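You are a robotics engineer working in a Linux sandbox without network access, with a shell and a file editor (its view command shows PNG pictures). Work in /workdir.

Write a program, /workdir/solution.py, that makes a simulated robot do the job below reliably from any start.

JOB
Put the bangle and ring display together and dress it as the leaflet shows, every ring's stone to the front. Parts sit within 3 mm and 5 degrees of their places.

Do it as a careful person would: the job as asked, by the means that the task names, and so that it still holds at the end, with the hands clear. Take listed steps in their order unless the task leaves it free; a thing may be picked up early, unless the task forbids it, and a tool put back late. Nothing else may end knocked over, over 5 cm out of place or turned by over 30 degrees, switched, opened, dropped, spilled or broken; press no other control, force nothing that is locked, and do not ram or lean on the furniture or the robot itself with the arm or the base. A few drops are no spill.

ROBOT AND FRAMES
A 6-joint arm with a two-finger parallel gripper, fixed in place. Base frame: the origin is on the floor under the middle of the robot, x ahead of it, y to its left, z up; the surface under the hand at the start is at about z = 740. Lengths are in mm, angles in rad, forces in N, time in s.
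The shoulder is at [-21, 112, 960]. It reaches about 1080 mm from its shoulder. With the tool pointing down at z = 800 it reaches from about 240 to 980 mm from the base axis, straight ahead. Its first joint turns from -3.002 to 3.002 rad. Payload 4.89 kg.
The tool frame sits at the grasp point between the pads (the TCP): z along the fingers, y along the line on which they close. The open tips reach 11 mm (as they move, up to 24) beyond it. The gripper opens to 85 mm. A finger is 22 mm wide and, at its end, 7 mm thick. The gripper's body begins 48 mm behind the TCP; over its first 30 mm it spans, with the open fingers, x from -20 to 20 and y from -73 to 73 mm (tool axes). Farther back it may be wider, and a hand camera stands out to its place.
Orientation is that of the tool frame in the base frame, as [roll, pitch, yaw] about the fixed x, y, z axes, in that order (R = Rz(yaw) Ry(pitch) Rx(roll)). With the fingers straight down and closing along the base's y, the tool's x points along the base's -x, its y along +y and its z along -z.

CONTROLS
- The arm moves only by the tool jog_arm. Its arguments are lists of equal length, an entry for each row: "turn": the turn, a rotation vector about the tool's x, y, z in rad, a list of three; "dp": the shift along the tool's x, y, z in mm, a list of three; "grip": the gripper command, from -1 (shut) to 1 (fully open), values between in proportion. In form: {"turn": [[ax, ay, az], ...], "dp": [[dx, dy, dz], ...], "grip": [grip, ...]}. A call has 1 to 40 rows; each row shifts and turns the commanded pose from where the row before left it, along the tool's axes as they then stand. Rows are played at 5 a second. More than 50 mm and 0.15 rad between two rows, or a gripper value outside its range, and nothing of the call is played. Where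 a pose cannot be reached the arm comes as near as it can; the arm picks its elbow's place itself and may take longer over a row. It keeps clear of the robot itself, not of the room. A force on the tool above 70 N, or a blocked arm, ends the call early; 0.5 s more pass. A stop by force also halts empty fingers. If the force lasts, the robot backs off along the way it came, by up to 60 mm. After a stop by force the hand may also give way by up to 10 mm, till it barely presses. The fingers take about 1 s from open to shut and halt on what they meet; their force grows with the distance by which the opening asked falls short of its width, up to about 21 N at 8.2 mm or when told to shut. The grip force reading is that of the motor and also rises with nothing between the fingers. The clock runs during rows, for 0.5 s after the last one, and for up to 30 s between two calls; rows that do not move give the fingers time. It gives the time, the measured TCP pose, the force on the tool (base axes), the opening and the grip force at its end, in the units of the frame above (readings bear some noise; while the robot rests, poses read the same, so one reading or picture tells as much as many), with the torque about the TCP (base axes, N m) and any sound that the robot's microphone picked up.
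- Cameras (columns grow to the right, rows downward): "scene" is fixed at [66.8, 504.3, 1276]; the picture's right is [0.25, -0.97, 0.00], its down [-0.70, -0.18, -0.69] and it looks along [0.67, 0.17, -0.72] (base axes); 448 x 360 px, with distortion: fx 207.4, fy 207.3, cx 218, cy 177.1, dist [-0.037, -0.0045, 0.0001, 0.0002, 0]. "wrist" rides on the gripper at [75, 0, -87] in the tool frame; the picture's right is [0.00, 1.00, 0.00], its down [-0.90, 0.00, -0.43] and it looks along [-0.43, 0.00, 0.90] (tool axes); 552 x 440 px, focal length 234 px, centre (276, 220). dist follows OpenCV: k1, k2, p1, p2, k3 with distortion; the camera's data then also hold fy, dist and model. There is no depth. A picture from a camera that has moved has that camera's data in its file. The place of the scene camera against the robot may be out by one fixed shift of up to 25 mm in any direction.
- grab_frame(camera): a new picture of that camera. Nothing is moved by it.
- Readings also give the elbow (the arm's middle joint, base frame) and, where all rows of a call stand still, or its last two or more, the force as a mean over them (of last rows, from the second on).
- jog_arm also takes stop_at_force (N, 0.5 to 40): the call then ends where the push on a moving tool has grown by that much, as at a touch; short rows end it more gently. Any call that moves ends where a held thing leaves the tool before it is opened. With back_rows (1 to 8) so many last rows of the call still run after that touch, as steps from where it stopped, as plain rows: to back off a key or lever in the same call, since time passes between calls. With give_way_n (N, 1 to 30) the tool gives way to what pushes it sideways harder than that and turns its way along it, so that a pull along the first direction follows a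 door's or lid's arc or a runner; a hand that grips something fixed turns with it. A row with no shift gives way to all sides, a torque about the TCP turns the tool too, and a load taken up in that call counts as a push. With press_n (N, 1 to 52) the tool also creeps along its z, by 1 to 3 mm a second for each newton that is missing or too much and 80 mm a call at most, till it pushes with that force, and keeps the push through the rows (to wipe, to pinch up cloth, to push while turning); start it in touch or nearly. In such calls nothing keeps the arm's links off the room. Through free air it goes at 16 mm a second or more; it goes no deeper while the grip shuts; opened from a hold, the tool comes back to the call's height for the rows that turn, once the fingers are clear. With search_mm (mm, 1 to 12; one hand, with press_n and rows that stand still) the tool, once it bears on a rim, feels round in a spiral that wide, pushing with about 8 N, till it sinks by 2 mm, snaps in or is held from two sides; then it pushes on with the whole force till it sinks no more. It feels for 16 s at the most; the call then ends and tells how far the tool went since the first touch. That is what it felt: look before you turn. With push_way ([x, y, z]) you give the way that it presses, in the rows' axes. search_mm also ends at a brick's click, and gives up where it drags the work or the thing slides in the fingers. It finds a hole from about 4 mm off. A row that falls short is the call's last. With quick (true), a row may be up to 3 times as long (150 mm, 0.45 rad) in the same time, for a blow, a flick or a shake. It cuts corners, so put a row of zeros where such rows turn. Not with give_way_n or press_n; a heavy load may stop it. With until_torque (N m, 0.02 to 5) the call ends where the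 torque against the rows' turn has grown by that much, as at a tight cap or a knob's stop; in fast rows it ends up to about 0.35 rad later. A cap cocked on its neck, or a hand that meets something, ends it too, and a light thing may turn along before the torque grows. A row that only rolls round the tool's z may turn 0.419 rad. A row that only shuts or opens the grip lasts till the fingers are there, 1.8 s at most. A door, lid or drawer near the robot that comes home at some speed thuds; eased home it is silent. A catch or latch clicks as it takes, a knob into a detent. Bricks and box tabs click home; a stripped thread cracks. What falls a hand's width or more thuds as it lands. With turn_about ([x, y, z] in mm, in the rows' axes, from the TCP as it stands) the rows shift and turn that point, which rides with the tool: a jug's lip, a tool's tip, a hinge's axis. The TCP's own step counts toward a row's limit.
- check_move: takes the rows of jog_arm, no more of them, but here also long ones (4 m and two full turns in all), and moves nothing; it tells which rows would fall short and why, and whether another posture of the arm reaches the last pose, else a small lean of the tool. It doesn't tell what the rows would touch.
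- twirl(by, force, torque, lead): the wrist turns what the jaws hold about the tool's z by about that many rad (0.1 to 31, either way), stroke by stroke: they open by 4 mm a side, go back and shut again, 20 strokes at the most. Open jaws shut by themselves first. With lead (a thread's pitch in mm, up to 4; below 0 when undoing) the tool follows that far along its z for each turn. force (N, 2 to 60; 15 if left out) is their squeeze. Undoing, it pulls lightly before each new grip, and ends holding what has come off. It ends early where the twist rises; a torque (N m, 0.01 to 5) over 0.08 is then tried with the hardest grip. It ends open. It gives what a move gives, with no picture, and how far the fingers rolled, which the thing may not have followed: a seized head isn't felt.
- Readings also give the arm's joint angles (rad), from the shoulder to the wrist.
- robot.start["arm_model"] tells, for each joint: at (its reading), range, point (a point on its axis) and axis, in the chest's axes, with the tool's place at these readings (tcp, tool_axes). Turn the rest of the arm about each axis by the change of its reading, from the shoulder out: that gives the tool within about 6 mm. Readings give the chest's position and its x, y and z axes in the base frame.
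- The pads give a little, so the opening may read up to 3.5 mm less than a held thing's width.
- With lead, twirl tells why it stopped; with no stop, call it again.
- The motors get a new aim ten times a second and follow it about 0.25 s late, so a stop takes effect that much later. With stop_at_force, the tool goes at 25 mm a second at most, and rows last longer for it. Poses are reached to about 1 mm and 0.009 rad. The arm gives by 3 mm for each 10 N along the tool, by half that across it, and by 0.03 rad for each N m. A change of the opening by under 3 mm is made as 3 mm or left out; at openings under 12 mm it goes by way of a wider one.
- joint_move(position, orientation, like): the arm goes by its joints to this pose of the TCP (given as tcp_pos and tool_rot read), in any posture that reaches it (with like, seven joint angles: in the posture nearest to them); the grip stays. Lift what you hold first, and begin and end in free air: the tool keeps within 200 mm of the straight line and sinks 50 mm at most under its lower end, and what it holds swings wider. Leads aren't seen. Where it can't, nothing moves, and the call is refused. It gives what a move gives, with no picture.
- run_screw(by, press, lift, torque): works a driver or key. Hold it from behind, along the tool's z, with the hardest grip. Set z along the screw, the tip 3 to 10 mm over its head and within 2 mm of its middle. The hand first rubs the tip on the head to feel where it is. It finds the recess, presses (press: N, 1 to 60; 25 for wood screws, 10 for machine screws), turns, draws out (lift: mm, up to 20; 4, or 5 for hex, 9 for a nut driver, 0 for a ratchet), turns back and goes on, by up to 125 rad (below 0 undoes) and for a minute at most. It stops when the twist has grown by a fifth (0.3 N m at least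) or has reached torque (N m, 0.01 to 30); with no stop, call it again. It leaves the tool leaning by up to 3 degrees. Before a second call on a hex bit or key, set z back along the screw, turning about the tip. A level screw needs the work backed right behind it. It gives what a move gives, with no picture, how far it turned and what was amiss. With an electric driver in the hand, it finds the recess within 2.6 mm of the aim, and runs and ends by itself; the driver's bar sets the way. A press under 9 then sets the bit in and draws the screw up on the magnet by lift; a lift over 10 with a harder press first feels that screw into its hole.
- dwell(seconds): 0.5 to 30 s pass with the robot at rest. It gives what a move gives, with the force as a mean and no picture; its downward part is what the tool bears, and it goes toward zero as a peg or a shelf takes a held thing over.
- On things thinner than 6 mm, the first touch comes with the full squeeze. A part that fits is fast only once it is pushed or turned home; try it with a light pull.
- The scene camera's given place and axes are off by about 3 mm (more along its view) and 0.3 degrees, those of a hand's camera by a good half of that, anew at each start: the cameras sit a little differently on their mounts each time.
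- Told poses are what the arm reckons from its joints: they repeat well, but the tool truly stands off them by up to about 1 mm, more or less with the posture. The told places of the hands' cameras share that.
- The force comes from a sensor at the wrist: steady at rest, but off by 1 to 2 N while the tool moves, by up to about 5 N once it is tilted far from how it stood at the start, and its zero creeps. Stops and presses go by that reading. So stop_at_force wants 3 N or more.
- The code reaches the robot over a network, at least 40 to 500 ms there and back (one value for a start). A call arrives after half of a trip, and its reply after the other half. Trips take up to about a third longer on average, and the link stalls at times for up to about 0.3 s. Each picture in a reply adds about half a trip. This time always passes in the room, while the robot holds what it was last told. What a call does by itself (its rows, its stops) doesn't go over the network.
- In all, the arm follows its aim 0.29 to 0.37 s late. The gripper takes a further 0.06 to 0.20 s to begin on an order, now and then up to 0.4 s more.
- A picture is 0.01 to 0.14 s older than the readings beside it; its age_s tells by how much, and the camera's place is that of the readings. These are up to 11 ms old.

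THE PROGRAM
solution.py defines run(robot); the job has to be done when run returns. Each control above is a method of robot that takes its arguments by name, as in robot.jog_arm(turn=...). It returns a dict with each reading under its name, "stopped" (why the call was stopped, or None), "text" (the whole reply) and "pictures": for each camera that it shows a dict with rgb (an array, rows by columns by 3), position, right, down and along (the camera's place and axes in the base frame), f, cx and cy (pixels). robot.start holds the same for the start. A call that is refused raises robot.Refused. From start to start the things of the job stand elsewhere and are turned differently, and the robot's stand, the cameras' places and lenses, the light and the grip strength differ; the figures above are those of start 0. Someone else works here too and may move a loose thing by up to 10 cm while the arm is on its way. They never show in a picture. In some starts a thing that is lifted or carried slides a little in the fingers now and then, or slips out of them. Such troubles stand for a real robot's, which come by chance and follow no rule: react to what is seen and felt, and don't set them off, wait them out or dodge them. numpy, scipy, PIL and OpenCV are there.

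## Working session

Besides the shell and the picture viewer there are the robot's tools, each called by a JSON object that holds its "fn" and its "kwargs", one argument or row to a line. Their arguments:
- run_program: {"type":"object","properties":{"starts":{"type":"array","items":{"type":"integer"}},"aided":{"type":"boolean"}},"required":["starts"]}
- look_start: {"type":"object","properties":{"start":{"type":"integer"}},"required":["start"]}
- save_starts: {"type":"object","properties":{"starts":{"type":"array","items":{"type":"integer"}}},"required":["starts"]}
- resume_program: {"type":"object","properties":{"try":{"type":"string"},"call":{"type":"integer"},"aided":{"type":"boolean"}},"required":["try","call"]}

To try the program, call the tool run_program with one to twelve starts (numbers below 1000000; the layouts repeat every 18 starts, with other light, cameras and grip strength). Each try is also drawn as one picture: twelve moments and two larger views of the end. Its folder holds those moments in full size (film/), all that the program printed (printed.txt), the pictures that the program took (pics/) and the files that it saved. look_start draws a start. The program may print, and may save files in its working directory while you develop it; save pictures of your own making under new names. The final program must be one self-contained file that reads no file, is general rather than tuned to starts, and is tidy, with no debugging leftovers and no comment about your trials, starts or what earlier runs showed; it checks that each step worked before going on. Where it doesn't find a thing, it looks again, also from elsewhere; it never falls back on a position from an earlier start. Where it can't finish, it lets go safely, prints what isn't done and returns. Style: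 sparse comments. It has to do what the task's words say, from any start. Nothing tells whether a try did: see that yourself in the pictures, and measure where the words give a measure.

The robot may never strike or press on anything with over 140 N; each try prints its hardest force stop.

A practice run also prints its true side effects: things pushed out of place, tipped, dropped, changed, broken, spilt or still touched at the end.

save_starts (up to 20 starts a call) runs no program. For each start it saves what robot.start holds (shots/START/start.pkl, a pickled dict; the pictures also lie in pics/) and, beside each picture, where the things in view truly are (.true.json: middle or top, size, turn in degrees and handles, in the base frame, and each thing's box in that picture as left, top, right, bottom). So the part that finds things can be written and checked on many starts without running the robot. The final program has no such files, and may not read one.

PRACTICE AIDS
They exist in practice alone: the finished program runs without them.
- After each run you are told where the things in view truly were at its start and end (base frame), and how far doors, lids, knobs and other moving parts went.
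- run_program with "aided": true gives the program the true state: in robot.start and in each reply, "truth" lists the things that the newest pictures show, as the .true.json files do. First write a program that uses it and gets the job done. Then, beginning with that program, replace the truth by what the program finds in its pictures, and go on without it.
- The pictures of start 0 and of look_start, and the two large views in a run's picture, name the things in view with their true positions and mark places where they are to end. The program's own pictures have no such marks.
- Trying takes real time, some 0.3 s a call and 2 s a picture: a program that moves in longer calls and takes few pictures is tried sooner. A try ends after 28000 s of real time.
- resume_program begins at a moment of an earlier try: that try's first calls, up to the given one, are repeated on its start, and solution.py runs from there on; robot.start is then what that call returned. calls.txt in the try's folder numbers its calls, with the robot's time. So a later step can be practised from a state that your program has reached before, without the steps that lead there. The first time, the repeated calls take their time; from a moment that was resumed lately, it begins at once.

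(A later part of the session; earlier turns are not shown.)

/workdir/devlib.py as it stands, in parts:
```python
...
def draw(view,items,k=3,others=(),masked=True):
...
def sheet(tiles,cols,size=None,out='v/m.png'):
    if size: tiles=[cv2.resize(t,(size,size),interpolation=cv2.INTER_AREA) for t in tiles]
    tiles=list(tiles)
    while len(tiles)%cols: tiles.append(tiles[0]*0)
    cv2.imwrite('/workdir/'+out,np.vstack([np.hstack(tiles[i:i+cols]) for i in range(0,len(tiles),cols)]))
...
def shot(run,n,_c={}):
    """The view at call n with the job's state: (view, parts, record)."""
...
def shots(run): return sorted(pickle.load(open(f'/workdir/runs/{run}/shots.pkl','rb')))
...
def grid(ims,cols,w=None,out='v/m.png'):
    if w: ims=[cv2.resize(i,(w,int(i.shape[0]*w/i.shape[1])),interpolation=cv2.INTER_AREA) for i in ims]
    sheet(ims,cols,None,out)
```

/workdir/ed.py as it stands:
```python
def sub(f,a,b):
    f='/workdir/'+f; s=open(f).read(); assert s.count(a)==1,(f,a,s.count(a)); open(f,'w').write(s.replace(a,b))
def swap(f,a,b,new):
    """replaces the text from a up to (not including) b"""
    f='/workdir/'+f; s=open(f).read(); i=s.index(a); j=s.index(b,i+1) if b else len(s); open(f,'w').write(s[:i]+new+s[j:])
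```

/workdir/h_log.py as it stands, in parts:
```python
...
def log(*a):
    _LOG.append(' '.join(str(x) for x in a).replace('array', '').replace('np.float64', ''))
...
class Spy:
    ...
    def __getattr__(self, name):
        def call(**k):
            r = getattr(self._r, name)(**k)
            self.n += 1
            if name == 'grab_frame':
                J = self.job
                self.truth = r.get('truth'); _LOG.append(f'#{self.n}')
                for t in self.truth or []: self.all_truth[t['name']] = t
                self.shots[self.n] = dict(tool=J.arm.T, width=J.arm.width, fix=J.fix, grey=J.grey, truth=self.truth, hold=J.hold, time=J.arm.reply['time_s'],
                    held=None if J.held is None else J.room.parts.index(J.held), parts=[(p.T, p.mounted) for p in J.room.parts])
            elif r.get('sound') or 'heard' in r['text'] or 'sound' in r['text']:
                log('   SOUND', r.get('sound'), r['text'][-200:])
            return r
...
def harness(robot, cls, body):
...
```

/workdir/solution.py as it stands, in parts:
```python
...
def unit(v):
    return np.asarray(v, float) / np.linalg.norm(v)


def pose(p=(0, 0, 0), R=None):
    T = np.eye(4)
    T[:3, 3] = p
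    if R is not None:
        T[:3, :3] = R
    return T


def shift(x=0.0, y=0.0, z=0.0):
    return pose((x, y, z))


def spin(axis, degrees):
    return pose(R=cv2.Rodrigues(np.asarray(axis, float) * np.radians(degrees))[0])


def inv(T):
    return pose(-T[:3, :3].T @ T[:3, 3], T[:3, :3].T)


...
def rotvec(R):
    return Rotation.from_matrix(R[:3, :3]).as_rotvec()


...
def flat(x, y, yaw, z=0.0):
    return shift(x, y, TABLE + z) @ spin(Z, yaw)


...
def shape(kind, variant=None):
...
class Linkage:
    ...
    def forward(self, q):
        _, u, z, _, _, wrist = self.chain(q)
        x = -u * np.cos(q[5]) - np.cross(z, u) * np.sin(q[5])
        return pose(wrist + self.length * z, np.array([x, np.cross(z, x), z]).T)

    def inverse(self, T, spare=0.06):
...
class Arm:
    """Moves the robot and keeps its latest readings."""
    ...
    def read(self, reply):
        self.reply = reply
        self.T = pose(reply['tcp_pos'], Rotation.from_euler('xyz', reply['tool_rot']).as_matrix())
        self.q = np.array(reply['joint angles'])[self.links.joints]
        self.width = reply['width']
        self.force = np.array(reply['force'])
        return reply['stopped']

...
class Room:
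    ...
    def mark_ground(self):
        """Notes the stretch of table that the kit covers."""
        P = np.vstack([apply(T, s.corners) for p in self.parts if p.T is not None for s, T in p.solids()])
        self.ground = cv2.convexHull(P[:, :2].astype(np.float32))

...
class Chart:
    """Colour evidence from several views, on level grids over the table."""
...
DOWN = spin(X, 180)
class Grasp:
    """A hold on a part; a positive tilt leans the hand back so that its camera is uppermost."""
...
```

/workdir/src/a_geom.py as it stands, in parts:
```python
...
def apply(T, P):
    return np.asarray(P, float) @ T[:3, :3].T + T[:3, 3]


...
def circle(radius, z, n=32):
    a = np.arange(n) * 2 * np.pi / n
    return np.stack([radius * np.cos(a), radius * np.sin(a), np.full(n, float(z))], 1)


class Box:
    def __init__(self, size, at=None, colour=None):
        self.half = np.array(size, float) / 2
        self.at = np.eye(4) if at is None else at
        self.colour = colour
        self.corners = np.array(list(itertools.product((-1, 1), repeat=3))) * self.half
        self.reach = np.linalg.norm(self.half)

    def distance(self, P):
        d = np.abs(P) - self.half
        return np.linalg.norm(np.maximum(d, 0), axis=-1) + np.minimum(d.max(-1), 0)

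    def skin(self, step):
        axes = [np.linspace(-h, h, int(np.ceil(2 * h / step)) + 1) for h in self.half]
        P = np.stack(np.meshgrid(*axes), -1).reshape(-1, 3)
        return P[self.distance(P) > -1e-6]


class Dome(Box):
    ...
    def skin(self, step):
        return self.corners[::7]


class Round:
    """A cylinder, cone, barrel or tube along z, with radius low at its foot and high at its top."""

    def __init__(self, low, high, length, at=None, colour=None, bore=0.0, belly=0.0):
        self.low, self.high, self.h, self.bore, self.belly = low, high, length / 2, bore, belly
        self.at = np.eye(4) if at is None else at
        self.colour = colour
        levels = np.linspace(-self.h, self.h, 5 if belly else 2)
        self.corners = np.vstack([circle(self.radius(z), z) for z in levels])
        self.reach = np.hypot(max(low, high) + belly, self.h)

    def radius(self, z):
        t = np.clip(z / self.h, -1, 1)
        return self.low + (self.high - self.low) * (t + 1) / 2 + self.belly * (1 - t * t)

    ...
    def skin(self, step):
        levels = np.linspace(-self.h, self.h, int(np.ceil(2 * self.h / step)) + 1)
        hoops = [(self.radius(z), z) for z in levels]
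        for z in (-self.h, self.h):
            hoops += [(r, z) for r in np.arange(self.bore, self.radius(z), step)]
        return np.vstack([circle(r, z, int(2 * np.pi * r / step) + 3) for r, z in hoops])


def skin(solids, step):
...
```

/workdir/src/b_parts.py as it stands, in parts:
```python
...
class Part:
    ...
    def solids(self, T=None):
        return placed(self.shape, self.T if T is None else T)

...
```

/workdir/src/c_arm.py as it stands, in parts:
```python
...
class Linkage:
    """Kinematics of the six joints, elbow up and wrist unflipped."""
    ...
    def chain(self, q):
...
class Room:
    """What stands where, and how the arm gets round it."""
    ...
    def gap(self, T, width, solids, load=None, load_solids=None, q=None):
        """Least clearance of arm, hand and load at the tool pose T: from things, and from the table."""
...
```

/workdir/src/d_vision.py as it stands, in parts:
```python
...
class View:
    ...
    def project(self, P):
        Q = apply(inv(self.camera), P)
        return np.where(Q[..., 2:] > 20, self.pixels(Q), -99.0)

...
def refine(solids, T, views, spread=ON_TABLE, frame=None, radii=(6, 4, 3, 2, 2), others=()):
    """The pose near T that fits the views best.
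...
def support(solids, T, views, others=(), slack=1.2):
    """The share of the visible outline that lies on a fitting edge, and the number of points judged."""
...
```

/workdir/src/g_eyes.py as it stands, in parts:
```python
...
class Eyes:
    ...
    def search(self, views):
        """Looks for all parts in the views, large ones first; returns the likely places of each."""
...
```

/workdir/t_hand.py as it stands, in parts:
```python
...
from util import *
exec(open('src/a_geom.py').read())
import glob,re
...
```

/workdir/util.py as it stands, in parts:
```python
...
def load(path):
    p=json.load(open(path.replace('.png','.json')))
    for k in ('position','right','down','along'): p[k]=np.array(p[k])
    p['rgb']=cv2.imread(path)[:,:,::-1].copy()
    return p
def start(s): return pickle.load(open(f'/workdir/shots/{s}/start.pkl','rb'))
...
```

```bash
cd /workdir && cat > /tmp/e6.py <<'EOF'
import sys; sys.path.insert(0,'/workdir')
from ed import *
sub('h_log.py',"parts=[(p.T, p.mounted) for p in J.room.parts])","""parts=[(p.T, p.mounted) for p in J.room.parts],
                    grasp=None if J.grasp is None else dict(J.grasp.__dict__), grip=J.arm.grip, aim=J.arm.aim, done=[J.kit.index(p) for p in J.done], ground=J.room.ground)""")
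sub('h_log.py',"""            elif r.get('sound')""","""            elif r['stopped'] and 'as much as was asked' not in r['stopped'] and 'it sank' not in r['stopped'] or 'short' in r['text'] or 'reach' in r['text']:
                log('   REPLY', self.n, r['text'][:260].replace('\\n', ' | '))
            elif r.get('sound')""")
EOF
python /tmp/e6.py
cat > mkresume.py <<'EOF'
"""mkresume.py RUN N 'body': solution.py that resumes at picture call N."""
import sys,pickle,base64,glob,numpy as np
from util import start
run,n,body=sys.argv[1],int(sys.argv[2]),sys.argv[3]
S=pickle.load(open(f'runs/{run}/shots.pkl','rb')); r=dict(S[n]); r.pop('truth'); r['n']=n
s=int(run.split('start')[1]); r['model']=start(s%18)['arm_model']
def plain(o):
    if isinstance(o,np.ndarray): return o.tolist()
    if isinstance(o,dict): return {k:plain(v) for k,v in o.items()}
    if isinstance(o,(list,tuple)): return [plain(v) for v in o]
    return o.item() if isinstance(o,np.generic) else o
src=''.join(open(f).read() for f in sorted(glob.glob('src/*.py'))+['h_log.py'])
src+=f'''
_R={plain(r)!r}
def run(robot):
    A=lambda v:None if v is None else np.array(v)
    robot.start.setdefault('arm_model',_R['model'])
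    def body(J):
        J.robot.n=_R['n']
        for p,(T,m) in zip(J.room.parts,_R['parts']): p.T,p.mounted=A(T),m
        J.fix,J.grey,J.hold=A(_R['fix']),A(_R['grey']),A(_R['hold']); J.nominal=J.hold
        J.room.mark_ground()
        if _R.get('ground'): J.room.ground=np.float32(_R['ground'])
        if _R.get('grasp'):
            J.grasp=Grasp(np.eye(4),0,10,0); J.grasp.__dict__.update({{k:A(v) if isinstance(v,list) else v for k,v in _R['grasp'].items()}})
        if _R['held'] is not None: J.held=J.room.parts[_R['held']]; J.held.T=None; J.arm.grip=-1.0
        J.arm.grip=_R.get('grip',J.arm.grip)
        J.done=[J.kit[i] for i in _R.get('done',[])]
        J.chart=Chart([],J.board.T[:3,3],620,5); J.bare=np.full(J.chart.xy.shape[:2],99,np.float32)
        {body}
    harness(robot,Logged,body)
'''
open('solution.py','w').write(src)
EOF
python mkresume.py 013_start0 222 "J.grasp=grasps('bangle','red','hang')[1]; F=J.arm.follow; J.arm.read=(lambda R: lambda r:(print(r['text'][:420].replace(chr(10),' | '),'aim',J.arm.aim[:3,3]),R(r))[1])(J.arm.read); G=[J.board.T@on_bar(-HOOK)@S for S in symmetries('bangle')]; w=J.board.T[:3,:3]@along_bar(-HOOK); G=[J.board.T@on_bar(HOOK)@S for S in symmetries('bangle')]; w=J.board.T[:3,:3]@along_bar(HOOK); g=J.planner.stance(J.held,J.grasp,G,[w])[1]; T=pose(w)@g@inv(J.hold); print([q.round(2) for q in J.room.route(J.arm.q,J.arm.links.inverse(T),75,apply(J.hold,J.held.skin),height=95.)]); J.go(T)"
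```

```text
(no output)
```

{"fn": "resume_program", "kwargs": {
  "try": "013_start0",
  "call": 222
}}

```text
start 0: the program ran to its end; ended at 508 s after 2 calls; force stops 0; side effects: red bangle is still touched; picture: runs/014_start0/film.png
truly, at the start (base frame, mm): display board middle [330.0, 456.0, 761.0], turned -138.0 degrees; square post middle [317.0, 760.0, 754.0], turned 48.0 degrees; bangle bar middle [393.0, 778.0, 763.0], turned -46.0 degrees; jade bangle middle [552.0, 451.0, 747.0], turned -50.0 degrees; gilt bangle middle [711.0, 245.0, 747.0], turned -64.0 degrees; carnelian bangle middle [773.0, 343.0, 747.0], turned -38.0 degrees; lapis bangle middle [677.0, 413.0, 747.0], turned -65.0 degrees; short ring cone middle [227.0, 537.0, 766.0], turned -99.0 degrees; orange enamel ring middle [535.0, 131.0, 744.0], turned -37.0 degrees; medium ring cone middle [258.0, 602.0, 774.0], turned -91.0 degrees; blue enamel ring middle [520.0, 317.0, 744.0], turned -106.0 degrees; tall ring cone middle [234.0, 752.0, 782.0], turned -119.0 degrees; purple enamel ring middle [623.0, 526.0, 744.0], turned 27.0 degrees; medium ring cone middle [520.0, 773.0, 774.0], turned 103.0 degrees; green enamel ring middle [586.0, 356.0, 744.0], turned -25.0 degrees; short ring cone middle [565.0, 613.0, 766.0], turned -18.0 degrees
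truly, at the end (base frame, mm): display board middle [330.0, 456.0, 761.0], turned -138.0 degrees; square post middle [364.0, 419.0, 830.0], turned 132.0 degrees; bangle bar middle [364.0, 418.0, 913.0], turned 42.0 degrees; jade bangle middle [552.0, 451.0, 747.0], turned -50.0 degrees; gilt bangle middle [405.0, 455.0, 902.0], turned -48.0 degrees; carnelian bangle middle [323.0, 332.0, 997.0], turned 117.0 degrees; lapis bangle middle [677.0, 413.0, 747.0], turned -65.0 degrees; short ring cone middle [227.0, 537.0, 766.0], turned -99.0 degrees; orange enamel ring middle [535.0, 131.0, 744.0], turned -37.0 degrees; medium ring cone middle [258.0, 602.0, 774.0], turned -91.0 degrees; blue enamel ring middle [520.0, 317.0, 744.0], turned -106.0 degrees; tall ring cone middle [234.0, 752.0, 782.0], turned -119.0 degrees; medium ring cone middle [520.0, 773.0, 774.0], turned 103.0 degrees; green enamel ring middle [586.0, 356.0, 744.0], turned -25.0 degrees; short ring cone middle [565.0, 613.0, 766.0], turned -18.0 degrees; pink enamel ring middle [505.0, 165.0, 744.0], turned -37.0 degrees
[array([0.04, 0.92, 1.57, 2.82, 0.75, 2.02]), array([-0.09,  0.65,  1.81,  2.61,  0.9 ,  1.48]), array([-0.09,  0.57,  1.79,  2.52,  0.9 ,  1.48]), array([ 0.81, -0.64,  2.67,  2.7 ,  1.83, -0.34]), array([ 1.05,  0.06,  2.73,  3.42,  2.17, -0.08])]
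time_s: 507.5 | tcp_pos: [312.7, 325.9, 1002.7] | tool_rot: [-3.112, 0.564, -2.595] | force: [0.3, 0.6, -0.3] | torque: [-0.08, 0.06, -0.06] | width: 75.6 | grip_force: 20.2 | joint angles: [0.625, -0.368, 0.0, 2.484, 2.676, 1.642, 0.066] | elbow: [-67.9, -83.9, 1356.1] | out of reach, approached as far as the arm can: row 30 (row 30: the arm would meet the robot's body; short by 13.0 mm and 0.07 rad) | joints allow a turn about the too aim [772.8 339.  785.1]
 for s in steps],
                                           ^^^^^^^^^^^^^^^^^^^^^^^^^^^^^^^^^^^^^^
                                           grip=[self.grip] * len(steps), **options))
                                           ^^^^^^^^^^^^^^^^^^^^^^^^^^^^^^^^^^^^^^^^^
  File "solution.py", line 1962, in call
    r = getattr(self._r, name)(**k)
           ~~~~~~~~~~~~^^
Refused: row 1 steps farther than a row can; nothing moved
```

View /workdir/runs/014_start0/film.png

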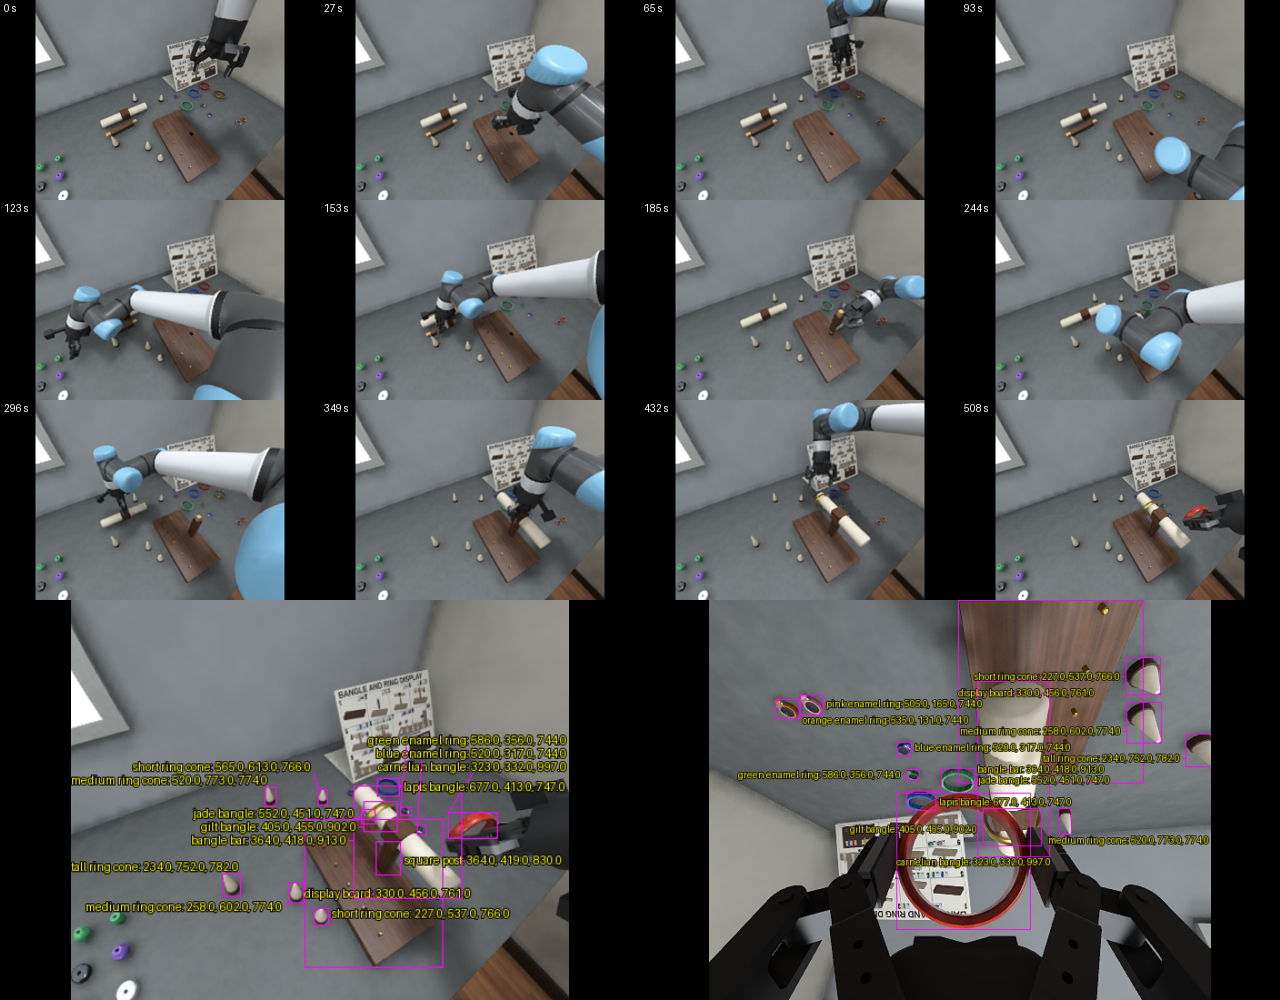

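```bash
cd /workdir && python -c "
from util import *
d=start(0); print(d['text'][:1500]); print(d['arm_model'])"
```

```text
time_s: 0.0
tcp_pos: [420.1, 423.8, 1077.1]
tool_rot: [-3.141, 0.0, 3.141]
force: [0.0, 0.0, 0.0]
torque: [0.0, 0.0, 0.0]
width: 85.1
grip_force: 0.1
joint angles: [0.623, 0.126, 0.0, 1.606, 1.731, 1.571, 0.623]
elbow: [99.2, 37.1, 1382.0]
chest position: [-0.0, -0.0, 959.9]
chest axes: [[1.0, 0.0, 0.0], [0.0, 1.0, 0.0], [0.0, 0.0, 1.0]]
{'at': [0.62291, 0.12479, 0.0, 1.60605, 1.73084, 1.57045, 0.62308], 'range': [[-2.96706, 2.96706], [-1.65806, 1.95477], [0.0, 0.0], [0.03491, 2.86234], [-1.15192, 4.76475], [-2.96706, 2.96706], [-3.05433, 3.05433]], 'point': [[60.0, 0.0, 0.0], [-20.5, 112.1, 0.0], [-20.5, 112.1, 0.0], [98.9, 36.6, 421.7], [413.2, 262.3, 359.2], [339.1, 365.5, 359.2], [420.3, 423.8, 259.2]], 'axis': [[0.0, 0.0, 1.0], [-0.5834, 0.8122, 0.0], [0.0, 0.0, 0.0], [-0.5834, 0.8122, 0.0], [0.5834, -0.8122, 0.0], [-0.8122, -0.5834, 0.0], [-0.0002, 0.0002, -1.0]], 'slides': [False, False, False, False, False, False, False], 'tcp': [420.3, 423.9, 117.2], 'tool_axes': [[-1.0, 0.0002, 0.0002], [0.0002, 1.0, 0.0002], [-0.0002, 0.0002, -1.0]]}
```

```bash
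cd /workdir && cat src/*.py > solution.py && cat >> solution.py <<'EOF'
def run(robot):
    import pickle
    arm=Arm(robot); L=arm.links; rng=np.random.default_rng(1); out=[]
    while len(out)<500:
        T=flat(0,0,0)@pose(L.base*(1,1,0))@spin(Z,rng.uniform(-20,90))@shift(rng.uniform(250,600),0,rng.uniform(20,380))@spin(Z,rng.uniform(0,360))@DOWN@spin(unit([*rng.normal(size=2),0]),rng.uniform(0,65))
        q=L.inverse(T)
        if q is None or q[2]<2.0: continue
        qs=[arm.q+(q-arm.q)*t for t in np.linspace(0,1,31)]
        P=[L.forward(a) for a in qs]; P[0]=arm.T
        st=[inv(a)@b for a,b in zip(P,P[1:])]
        try: r=robot.check_move(turn=[rotvec(s).tolist() for s in st],dp=[s[:3,3].tolist() for s in st],grip=[1]*30)
        except robot.Refused as e: print(e); break
        if len(out)<2: print({k:v for k,v in r.items() if k!='pictures'})
        out.append((qs,r['text']))
    pickle.dump(out,open('probe.pkl','wb'))
EOF
```

```text
(no output)
```

{"fn": "run_program", "kwargs": {
  "starts": [0],
  "aided": true
}}

```text
start 0: the program ran to its end; ended at 40 s after 500 calls; force stops 0; side effects: none; picture: runs/015_start0/film.png
truly, at the start (base frame, mm): display board middle [330.0, 456.0, 761.0], turned -138.0 degrees; square post middle [317.0, 760.0, 754.0], turned 48.0 degrees; bangle bar middle [393.0, 778.0, 763.0], turned -46.0 degrees; jade bangle middle [552.0, 451.0, 747.0], turned -50.0 degrees; gilt bangle middle [711.0, 245.0, 747.0], turned -64.0 degrees; carnelian bangle middle [773.0, 343.0, 747.0], turned -38.0 degrees; lapis bangle middle [677.0, 413.0, 747.0], turned -65.0 degrees; short ring cone middle [227.0, 537.0, 766.0], turned -99.0 degrees; orange enamel ring middle [535.0, 131.0,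 744.0], turned -37.0 degrees; medium ring cone middle [258.0, 602.0, 774.0], turned -91.0 degrees; blue enamel ring middle [520.0, 317.0, 744.0], turned -106.0 degrees; tall ring cone middle [234.0, 752.0, 782.0], turned -119.0 degrees; purple enamel ring middle [623.0, 526.0, 744.0], turned 27.0 degrees; medium ring cone middle [520.0, 773.0, 774.0], turned 103.0 degrees; green enamel ring middle [586.0, 356.0, 744.0], turned -25.0 degrees; short ring cone middle [565.0, 613.0, 766.0], turned -18.0 degrees
truly, at the end (base frame, mm): display board middle [330.0, 456.0, 761.0], turned -138.0 degrees; square post middle [317.0, 760.0, 754.0], turned 48.0 degrees; bangle bar middle [393.0, 778.0, 763.0], turned -46.0 degrees; jade bangle middle [552.0, 451.0, 747.0], turned -50.0 degrees; gilt bangle middle [711.0, 245.0, 747.0], turned -64.0 degrees; carnelian bangle middle [773.0, 343.0, 747.0], turned -38.0 degrees; lapis bangle middle [677.0, 413.0, 747.0], turned -65.0 degrees; short ring cone middle [227.0, 537.0, 766.0], turned -99.0 degrees; orange enamel ring middle [535.0, 131.0, 744.0], turned -37.0 degrees; medium ring cone middle [258.0, 602.0, 774.0], turned -91.0 degrees; blue enamel ring middle [520.0, 317.0, 744.0], turned -106.0 degrees; tall ring cone middle [234.0, 752.0, 782.0], turned -119.0 degrees; purple enamel ring middle [623.0, 526.0, 744.0], turned 27.0 degrees; medium ring cone middle [520.0, 773.0, 774.0], turned 103.0 degrees; green enamel ring middle [586.0, 356.0, 744.0], turned -25.0 degrees; short ring cone middle [565.0, 613.0, 766.0], turned -18.0 degrees
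3.0, 766.0], 'size': [30.0, 31.0, 52.0], 'yaw': -18.0, 'tilt': 0, 'foot_top_z': [740.0, 792.0]}]}
{'stopped': None, 'text': 'every row is in reach', 'every row is in reach': '', 'truth': [{'name': 'display board', 'centre': [330.0, 456.0, 761.0], 'size': [300.0, 170.0, 43.0], 'yaw': -138.0, 'tilt': 0, 'foot_top_z': [740.0, 783.0]}, {'name': 'square post', 'centre': [317.0, 760.0, 754.0], 'size': [28.0, 28.0, 164.0], 'yaw': 48.0, 'tilt': 90, 'foot_top_z': [740.0, 768.0]}, {'name': 'bangle bar', 'centre': [393.0, 778.0, 763.0], 'size': [256.0, 46.0, 46.0], 'yaw': -46.0, 'tilt': 0, 'foot_top_z': [740.0, 786.0]}, {'name': 'jade bangle', 'centre': [552.0, 451.0, 747.0], 'size': [74.0, 74.0, 15.0], 'yaw': -50.0, 'tilt': 0, 'foot_top_z': [740.0, 755.0]}, {'name': 'gilt bangle', 'centre': [711.0, 245.0, 747.0], 'size': [74.0, 74.0, 15.0], 'yaw': -64.0, 'tilt': 0, 'foot_top_z': [740.0, 755.0]}, {'name': 'carnelian bangle', 'centre': [773.0, 343.0, 747.0], 'size': [74.0, 74.0, 15.0], 'yaw': -38.0, 'tilt': 0, 'foot_top_z': [740.0, 755.0]}, {'name': 'lapis bangle', 'centre': [677.0, 413.0, 747.0], 'size': [74.0, 74.0, 15.0], 'yaw': -65.0, 'tilt': 0, 'foot_top_z': [740.0, 755.0]}, {'name': 'short ring cone', 'centre': [227.0, 537.0, 766.0], 'size': [30.0, 31.0, 52.0], 'yaw': -99.0, 'tilt': 0, 'foot_top_z': [740.0, 792.0]}, {'name': 'orange enamel ring', 'centre': [535.0, 131.0, 744.0], 'size': [23.0, 31.0, 9.0], 'yaw': -37.0, 'tilt': 0, 'foot_top_z': [740.0, 749.0]}, {'name': 'medium ring cone', 'centre': [258.0, 602.0, 774.0], 'size': [30.0, 31.0, 68.0], 'yaw': -91.0, 'tilt': 0, 'foot_top_z': [740.0, 808.0]}, {'name': 'blue enamel ring', 'centre': [520.0, 317.0, 744.0], 'size': [23.0, 31.0, 9.0], 'yaw': -106.0, 'tilt': 0, 'foot_top_z': [740.0, 749.0]}, {'name': 'tall ring cone', 'centre':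 [234.0, 752.0, 782.0], 'size': [30.0, 31.0, 84.0], 'yaw': -119.0, 'tilt': 0, 'foot_top_z': [740.0, 824.0]}, {'name': 'purple enamel ring', 'centre': [623.0, 526.0, 744.0], 'size': [23.0, 31.0, 9.0], 'yaw': 27.0, 'tilt': 0, 'foot_top_z': [740.0, 749.0]}, {'name': 'medium ring cone', 'centre': [520.0, 773.0, 774.0], 'size': [30.0, 31.0, 68.0], 'yaw': 103.0, 'tilt': 0, 'foot_top_z': [740.0, 808.0]}, {'name': 'green enamel ring', 'centre': [586.0, 356.0, 744.0], 'size': [23.0, 31.0, 9.0], 'yaw': -25.0, 'tilt': 0, 'foot_top_z': [740.0, 749.0]}, {'name': 'short ring cone', 'centre': [565.0, 613.0, 766.0], 'size': [30.0, 31.0, 52.0], 'yaw': -18.0, 'tilt': 0, 'foot_top_z': [740.0, 792.0]}]}
```

```bash
cd /workdir && cat > /tmp/d.py <<'EOF'
import sys; sys.path.insert(0,'/workdir')
from devlib import *
from collections import Counter
np.set_printoptions(suppress=True,precision=2,linewidth=200)
out=pickle.load(open('runs/015_start0/probe.pkl','rb')); L=Linkage(start(0)); room=Room(L)
print(Counter(re.sub(r'[-\d.]+','#',t)[:130] for _,t in out).most_common(8))
bad=[];good=[]
for qs,t in out:
    m=re.search(r'rows? (\d+)',t)
    k=int(m.group(1)) if m else 31
    good+=qs[max(k-8,0):k-1]
    if m and 'body' in t: bad.append(qs[k])
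print([t for _,t in out if 'body' in t][0])
bad=np.array(bad);good=np.array(good)
im=np.full((600,1500,3),255,np.uint8)
for Q,c in((good,(0,170,0)),(bad,(0,0,255))):
    for q in Q:
        n,u,z,el,kn,wr=L.chain(q)
        cv2.circle(im,(int(250+q[1]*200),int(600-(q[2]-1.4)*380)),2,c,-1)
        cv2.circle(im,(int(500+(q[3]-.5)*120),int(600-(q[2]-1.4)*380)),2,c,-1)
        cv2.circle(im,(int(1000+(q[3]-.5)*120),int(600-q[4]*190)),2,c,-1)
cv2.imwrite('v/m.png',im); print(len(bad)); print(bad[np.argsort(bad[:,2])][:14])
EOF
python /tmp/d.py
```

```text
[('every row is in reach', 459), ("would fall short: row #, #, #, #, #, #, #, #, #, #, #, # (row #: the arm would meet the robot's body; short by # mm and # rad; no ", 6), ("would fall short: row # (row #: the arm would meet the robot's body; short by # mm and # rad; no clear posture reaches the last po", 6), ("would fall short: row #, #, #, #, #, #, # (row #: the arm would meet the robot's body; short by # mm and # rad; no clear posture r", 5), ("would fall short: row #, #, # (row #: the arm would meet the robot's body; short by # mm and # rad; no clear posture reaches the l", 4), ("would fall short: row #, #, #, #, # (row #: the arm would meet the robot's body; short by # mm and # rad; no clear posture reaches", 3), ("would fall short: row #, #, #, #, #, #, #, #, #, #, # (row #: the arm would meet the robot's body; short by # mm and # rad; no cle", 3), ("would fall short: row #, #, #, #, #, # (row #: the arm would meet the robot's body; short by # mm and # rad; no clear posture reac", 3)]
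would fall short: row 26, 27, 28, 29, 30 (row 26: the arm would meet the robot's body; short by 10.0 mm and 0.07 rad; no clear posture reaches the last pose from here; it does with the tool turned by [0.105, 0.227, 0.087] rad about the base axes)
41
[[ 0.76 -0.32  1.93  1.65  1.52  1.63]
 [ 0.59 -0.43  1.96  1.53  1.45  1.42]
 [ 0.79 -0.33  1.97  1.72  1.59  0.2 ]
 [ 0.76 -0.31  1.98  1.88  1.52  0.06]
 [ 0.69 -0.34  1.99  1.83  1.48 -0.01]
 [ 0.82 -0.31  2.01  1.69  1.37 -0.04]
 [ 0.76 -0.33  2.02  1.94  1.71  0.03]
 [ 1.02 -0.29  2.02  1.9   1.81 -1.69]
 [ 1.03 -0.29  2.02  1.4   1.84 -2.46]
 [ 0.96 -0.29  2.03  1.71  1.83  0.91]
 [ 0.68 -0.36  2.04  1.7   1.63 -1.25]
 [ 0.8  -0.32  2.06  1.5   1.41  2.44]
 [ 0.64 -0.37  2.06  1.82  1.67  1.88]
 [ 0.79 -0.33  2.07  1.67  1.53 -1.09]]
```

View /workdir/v/m.png

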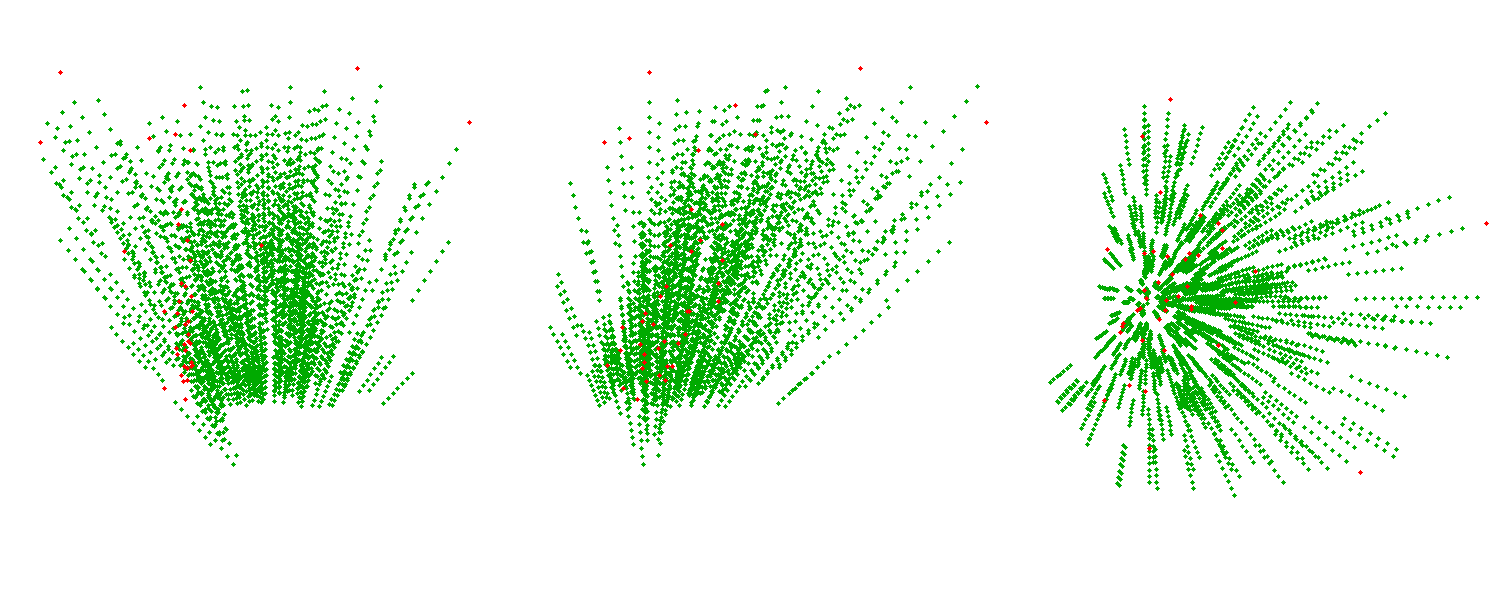

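```bash
cd /workdir && cat >> /tmp/d.py <<'EOF'
im=np.full((700,700,3),255,np.uint8)
for Q,c in((good,(0,170,0)),(bad,(0,0,255))):
    for q in Q:
        n,u,z,el,kn,wr=L.chain(q); p=el+138*n
        cv2.circle(im,(int(400+p[0]*1.5),int(400-p[1]*1.5)),2,c,-1)
for x in range(-250,201,50): cv2.putText(im,str(x),(int(390+x*1.5),690),0,.35,(0,0,0)); cv2.putText(im,str(x),(0,int(404-x*1.5)),0,.35,(0,0,0))
cv2.imwrite('v/m.png',im)
print([(q,room.gap(L.forward(q),85,room.fixed,q=q)[0].round()) for q in bad if (L.chain(q)[3]+138*L.chain(q)[0])[0]>-100])
EOF
python /tmp/d.py | tail -1
```

```text
[(array([-1.58, -1.05,  2.6 ,  1.37,  1.05, -0.08]), np.float64(9.0)), (array([-0.66,  0.54,  2.8 ,  3.51,  0.67, -1.3 ]), np.float64(-9.0)), (array([-1.27, -0.5 ,  2.61,  1.58,  1.13, -1.  ]), np.float64(7.0)), (array([0.37, 0.06, 2.33, 1.92, 2.63, 1.48]), np.float64(15.0)), (array([ 0.06,  1.1 ,  2.66,  4.55,  1.98, -0.14]), np.float64(-36.0)), (array([-0.88, -0.95,  2.79,  1.74,  0.8 ,  0.68]), np.float64(-7.0))]
```

View /workdir/v/m.png

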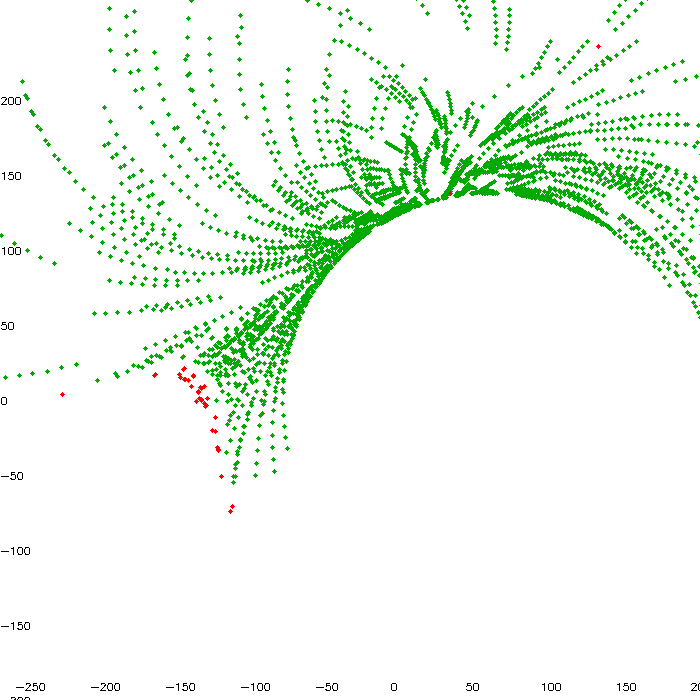

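```bash
cd /workdir && cat > /tmp/d.py <<'EOF'
import sys; sys.path.insert(0,'/workdir')
from devlib import *
tiles=[]
def mark(v,T,P,r,k,edges_):
    uv=v.project(apply(T,P)[None])[0]; im=cv2.copyMakeBorder(cv2.resize((255*(v.rgb[:,:,::-1]/255)**.7).astype(np.uint8),None,fx=k,fy=k,interpolation=cv2.INTER_CUBIC),r*k,r*k,r*k,r*k,0)
    for q in v.project(apply(T,edges_)): cv2.circle(im,tuple(np.round((q+.5+r)*k-.5).astype(int).tolist()),1,(0,255,0),-1)
    x,y=(uv*k).astype(int)+r*k
    return im[y-r*k:y+r*k,x-r*k:x+r*k]
sq=np.array([(a,50+b,30) for a in(-8.5,8.5) for b in(-8.5,8.5)])
for run,n in (('013_start0',58),('013_start0',93),('013_start13',79),('013_start13',114)):
    v,ps,r=shot(run,n); tiles.append(mark(v,ps[1].T,np.array([0,50,30]),30,5,sq))
for run in ('013_start0','012_start3'):
    v,ps,r=shot(run,shots(run)[5]); v,ps,r=shot(run,shots(run)[6]); b=shot(run,shots(run)[9])[1][1].T; tiles.append(mark(v,b,np.array([0,50,30]),30,5,sq))
for run,n,x in (('013_start13',435,-112),('013_start13',473,0),('013_start13',520,112),('012_start3',52,-112),('012_start3',90,0),('012_start3',129,112)):
    v,ps,r=shot(run,n); tiles.append(mark(v,ps[1].T,np.array([x,-48,45]),50,3,np.vstack([circle(2.5,z,6) for z in(30,43)])+(x,-48,0)))
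sheet(tiles,6,300)
EOF
python /tmp/d.py
```

```text
(no output)
```

View /workdir/v/m.png

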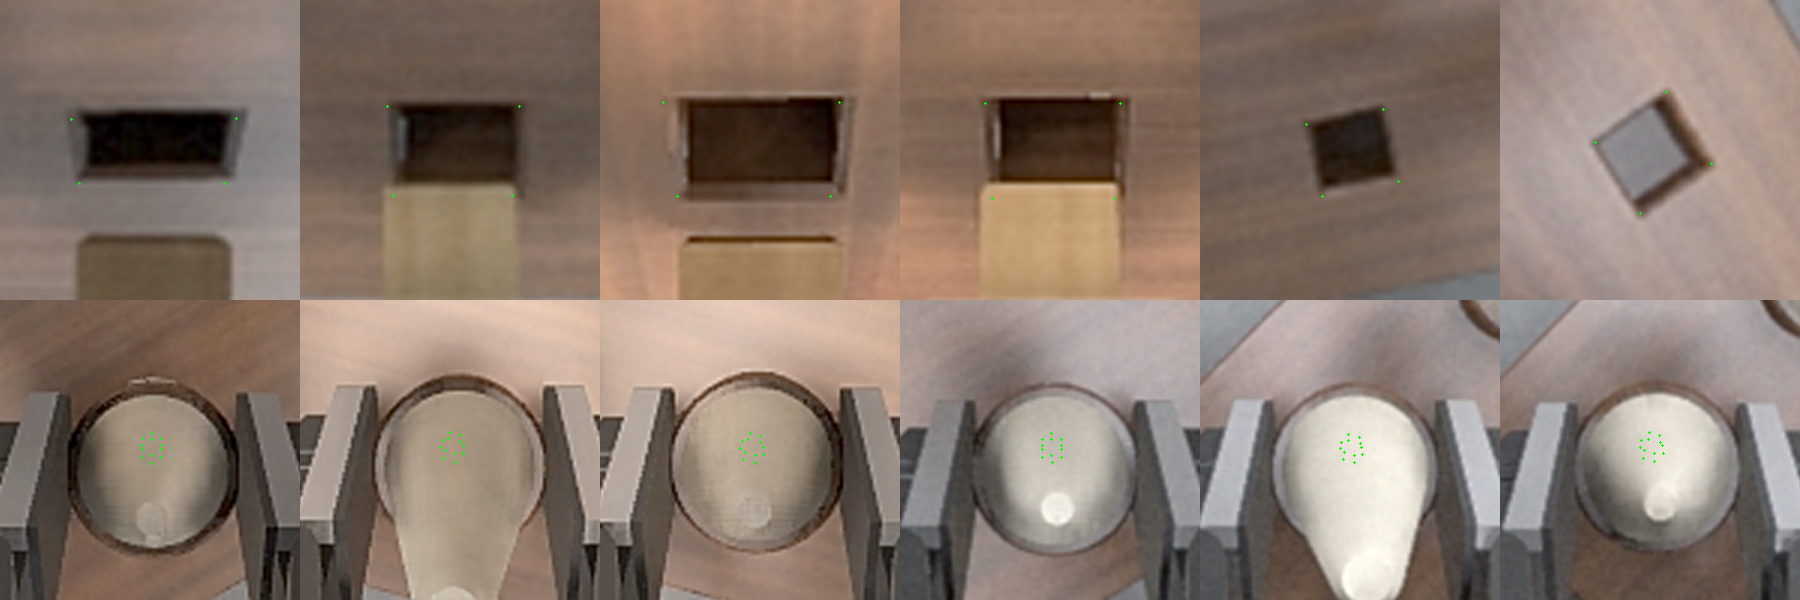

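```bash
cd /workdir && cat > /tmp/d.py <<'EOF'
import sys; sys.path.insert(0,'/workdir')
from devlib import *
ims=[]
for run,n in (('013_start13',382),('013_start13',422),('013_start13',314),('013_start0',113)):
    v,ps,r=shot(run,n); b=ps[3]
    T=refine(b.shape,b.T,[v],(3,3,0,0,0,1),others=[s for p in ps[4:8] if p.T is not None for s in p.solids()])
    im=draw(v,[(b.shape,T)],3,[s for p in ps[4:8] if p.T is not None for s in p.solids()])
    c=(v.project(T[None,:3,3])[0]*.4+np.array([276,220])*.6)*3; x,y=int(np.clip(c[0],600,1056)),int(np.clip(c[1],330,990)); ims.append(im[y-330:y+330,x-600:x+600])
grid(ims,2,900)
EOF
python /tmp/d.py
```

```text
(no output)
```

View /workdir/v/m.png

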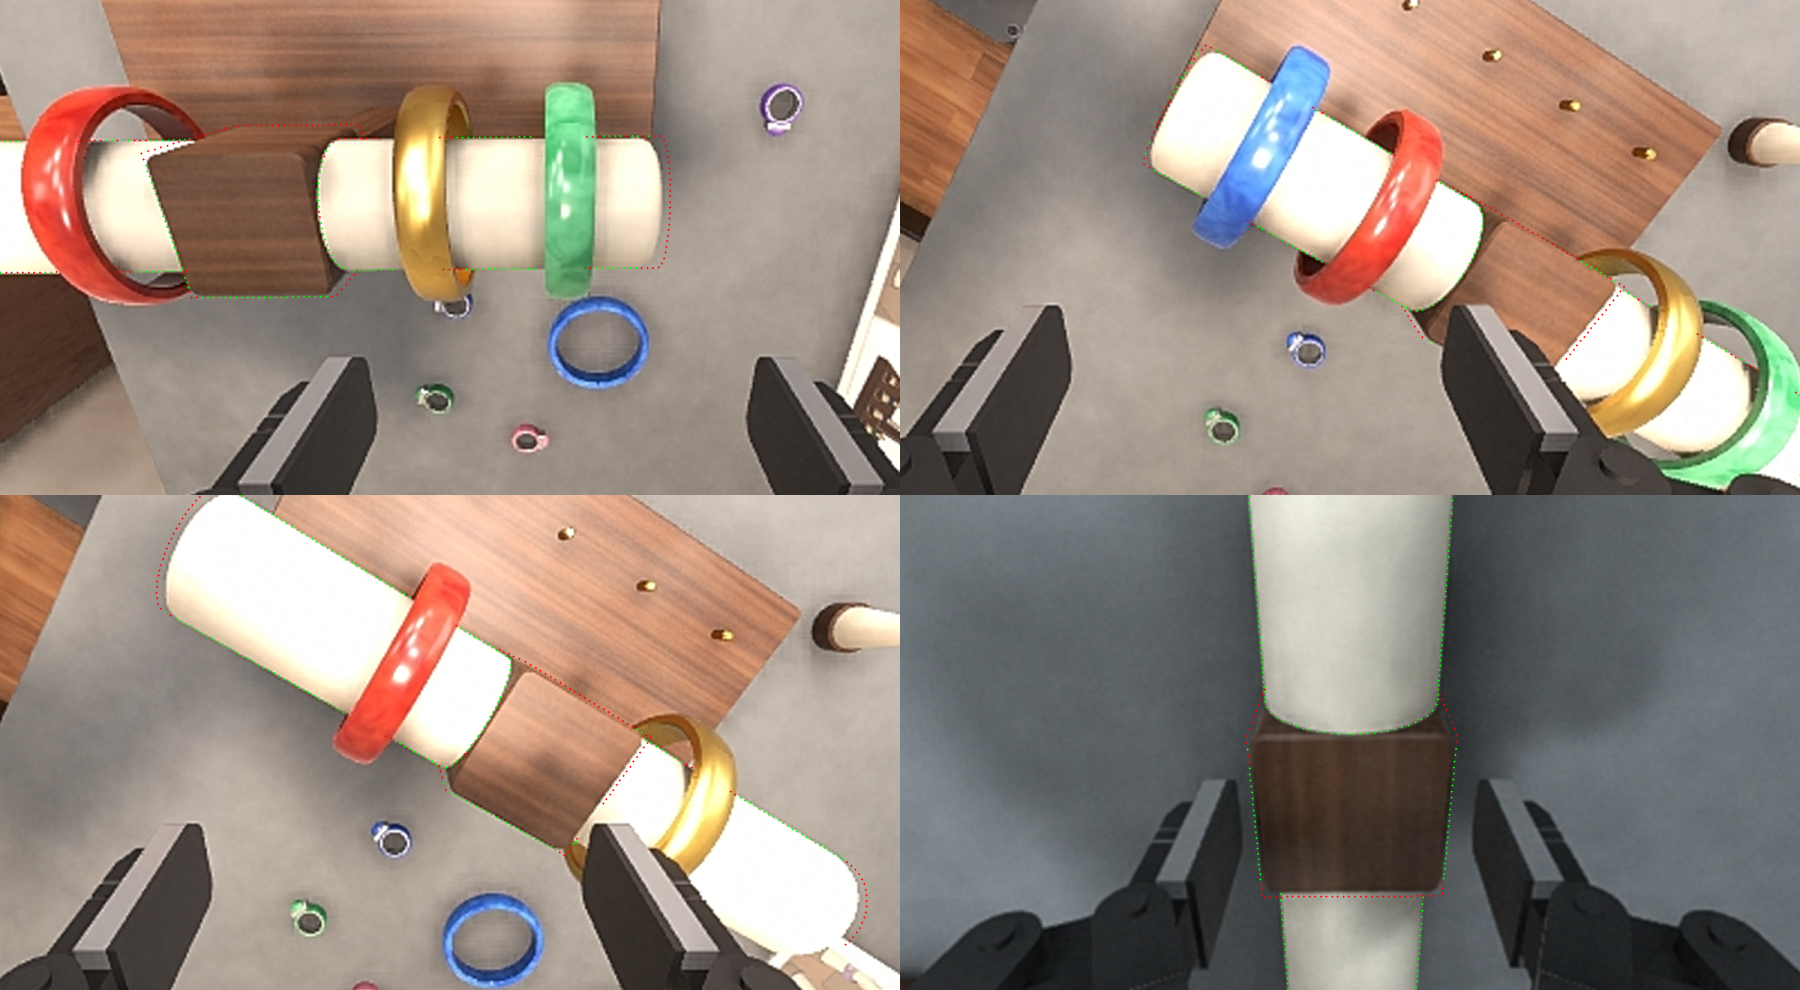

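```bash
cd /workdir && cat > /tmp/e7.py <<'EOF'
import sys; sys.path.insert(0,'/workdir')
from ed import *
f='src/a_geom.py'
swap(f,'class Box:','    def skin(self, step):','''class Box:
    def __init__(self, size, at=None, colour=None, rounding=0.0):
        self.half, self.rounding = np.array(size, float) / 2, rounding
        self.at = np.eye(4) if at is None else at
        self.colour = colour
        bulges = [unit(v) * rounding for v in itertools.product((0, 1), repeat=3) if any(v)] if rounding else [0]
        self.corners = np.array([signs * (self.half - rounding + bulge)
                                 for signs in itertools.product((-1, 1), repeat=3) for bulge in bulges])
        self.reach = np.linalg.norm(self.half)

    def distance(self, P):
        d = np.abs(P) - self.half + self.rounding
        return np.linalg.norm(np.maximum(d, 0), axis=-1) + np.minimum(d.max(-1), 0) - self.rounding

''')
sub(f,'''    """A cylinder, cone, barrel or tube along z, with radius low at its foot and high at its top."""

    def __init__(self, low, high, length, at=None, colour=None, bore=0.0, belly=0.0):
        self.low, self.high, self.h, self.bore, self.belly = low, high, length / 2, bore, belly
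''','''    """A cylinder, cone, barrel or tube along z, with radius low at its foot and high at its top, which may be rounded."""

    def __init__(self, low, high, length, at=None, colour=None, bore=0.0, belly=0.0, rounding=0.0):
        self.low, self.high, self.h, self.bore, self.belly = low, high, length / 2, bore, belly
''')
sub(f,'''        self.corners = np.vstack([circle(self.radius(z), z) for z in levels])
''','''        hoops = [(self.radius(z), z) for z in levels]
        if rounding:
            hoops[-1:] = [(high - rounding * (1 - np.cos(a)), self.h - rounding * (1 - np.sin(a)))
                          for a in np.linspace(0, np.pi / 2, 5)]
        self.corners = np.vstack([circle(r, z) for r, z in hoops])
''')
EOF
python /tmp/e7.py; cat > t_round.py <<'EOF'
from devlib import *
np.set_printoptions(suppress=True,linewidth=200,precision=2)
def barshape(rb,re,half=128,R=22):
    arm=half-23
    return [Box((46,)*3,None,'wood',rb)]+[Round(R,R,arm,spin(Y,90*s)@shift(z=half-arm/2),'cream',rounding=re) for s in(-1,1)]
data=[]
for run,ns in (('013_start13',(382,422,314,273,364,163,186,209)),('013_start0',(111,113,127,146,182,194))):
    for n in ns:
        v,ps,r=shot(run,n); data.append((v,ps[3].T,[s for p in ps[1:] if p is not ps[3] and p.T is not None for s in p.solids()]))
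def score(sh,data,spread=(3,3,0.01,0,0,1)):
    return np.mean([support(sh,refine(sh,T,[v],spread,others=o,radii=(4,3,2)),[v],o,0.6)[0] for v,T,o in data]).round(3)
print('block',[(r,score(barshape(r,7),data)) for r in (0,1.5,2.5,3.5,4.5)])
print('end',[(r,score(barshape(2.5,r),data)) for r in (0,4,5.5,7,9,11)])
print('half',[(r,score(barshape(2.5,6,r),data)) for r in (125,126,127,128,129)])
print('R',[(r,score(barshape(2.5,6,128,r),data)) for r in (21.4,21.7,22,22.3)])
data=[]
for run in ('013_start0','013_start13','012_start3'):
    S=shots(run); b=shot(run,S[9])[1]
    for n in S[4:8]+([58,93] if run=='013_start0' else []):
        v,ps,r=shot(run,n); data.append((v,b[1].T,[s for p in b[2:] if p.T is not None for s in p.solids()]))
print('board',[(r,score([Box((300,170,30),shift(z=15),'wood',r)],data)) for r in (0,1,1.5,2,2.5,3,4)])
data=[]
for run,ns in (('013_start0',(49,51)),('013_start13',(70,)),('013_start0',(81,108,84)),('013_start13',(100,129))):
    for n in ns:
        v,ps,r=shot(run,n); data.append((v,ps[2].T,ps[1].solids()))
post=lambda r,t:[Box((28,28,120),None,'wood',r)]+[Box((16,16,22),shift(z=s*71),'beech',t) for s in(-1,1)]
print('post',[(r,score(post(r,1),data)) for r in (0,1,1.5,2,3)],[(r,score(post(1.5,r),data)) for r in (0,.6,1,1.5,2.5)])
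EOF
python t_round.py | sed 's/np.float64//g'
```

```text
block [(0, (0.524)), (1.5, (0.688)), (2.5, (0.737)), (3.5, (0.704)), (4.5, (0.559))]
end [(0, (0.643)), (4, (0.673)), (5.5, (0.719)), (7, (0.737)), (9, (0.708)), (11, (0.682))]
half [(125, (0.67)), (126, (0.677)), (127, (0.71)), (128, (0.735)), (129, (0.669))]
R [(21.4, (0.614)), (21.7, (0.721)), (22, (0.735)), (22.3, (0.655))]
board [(0, (0.679)), (1, (0.736)), (1.5, (0.746)), (2, (0.737)), (2.5, (0.726)), (3, (0.689)), (4, (0.577))]
post [(0, (0.586)), (1, (0.646)), (1.5, (0.651)), (2, (0.644)), (3, (0.578))] [(0, (0.583)), (0.6, (0.632)), (1, (0.651)), (1.5, (0.646)), (2.5, (0.556))]
```

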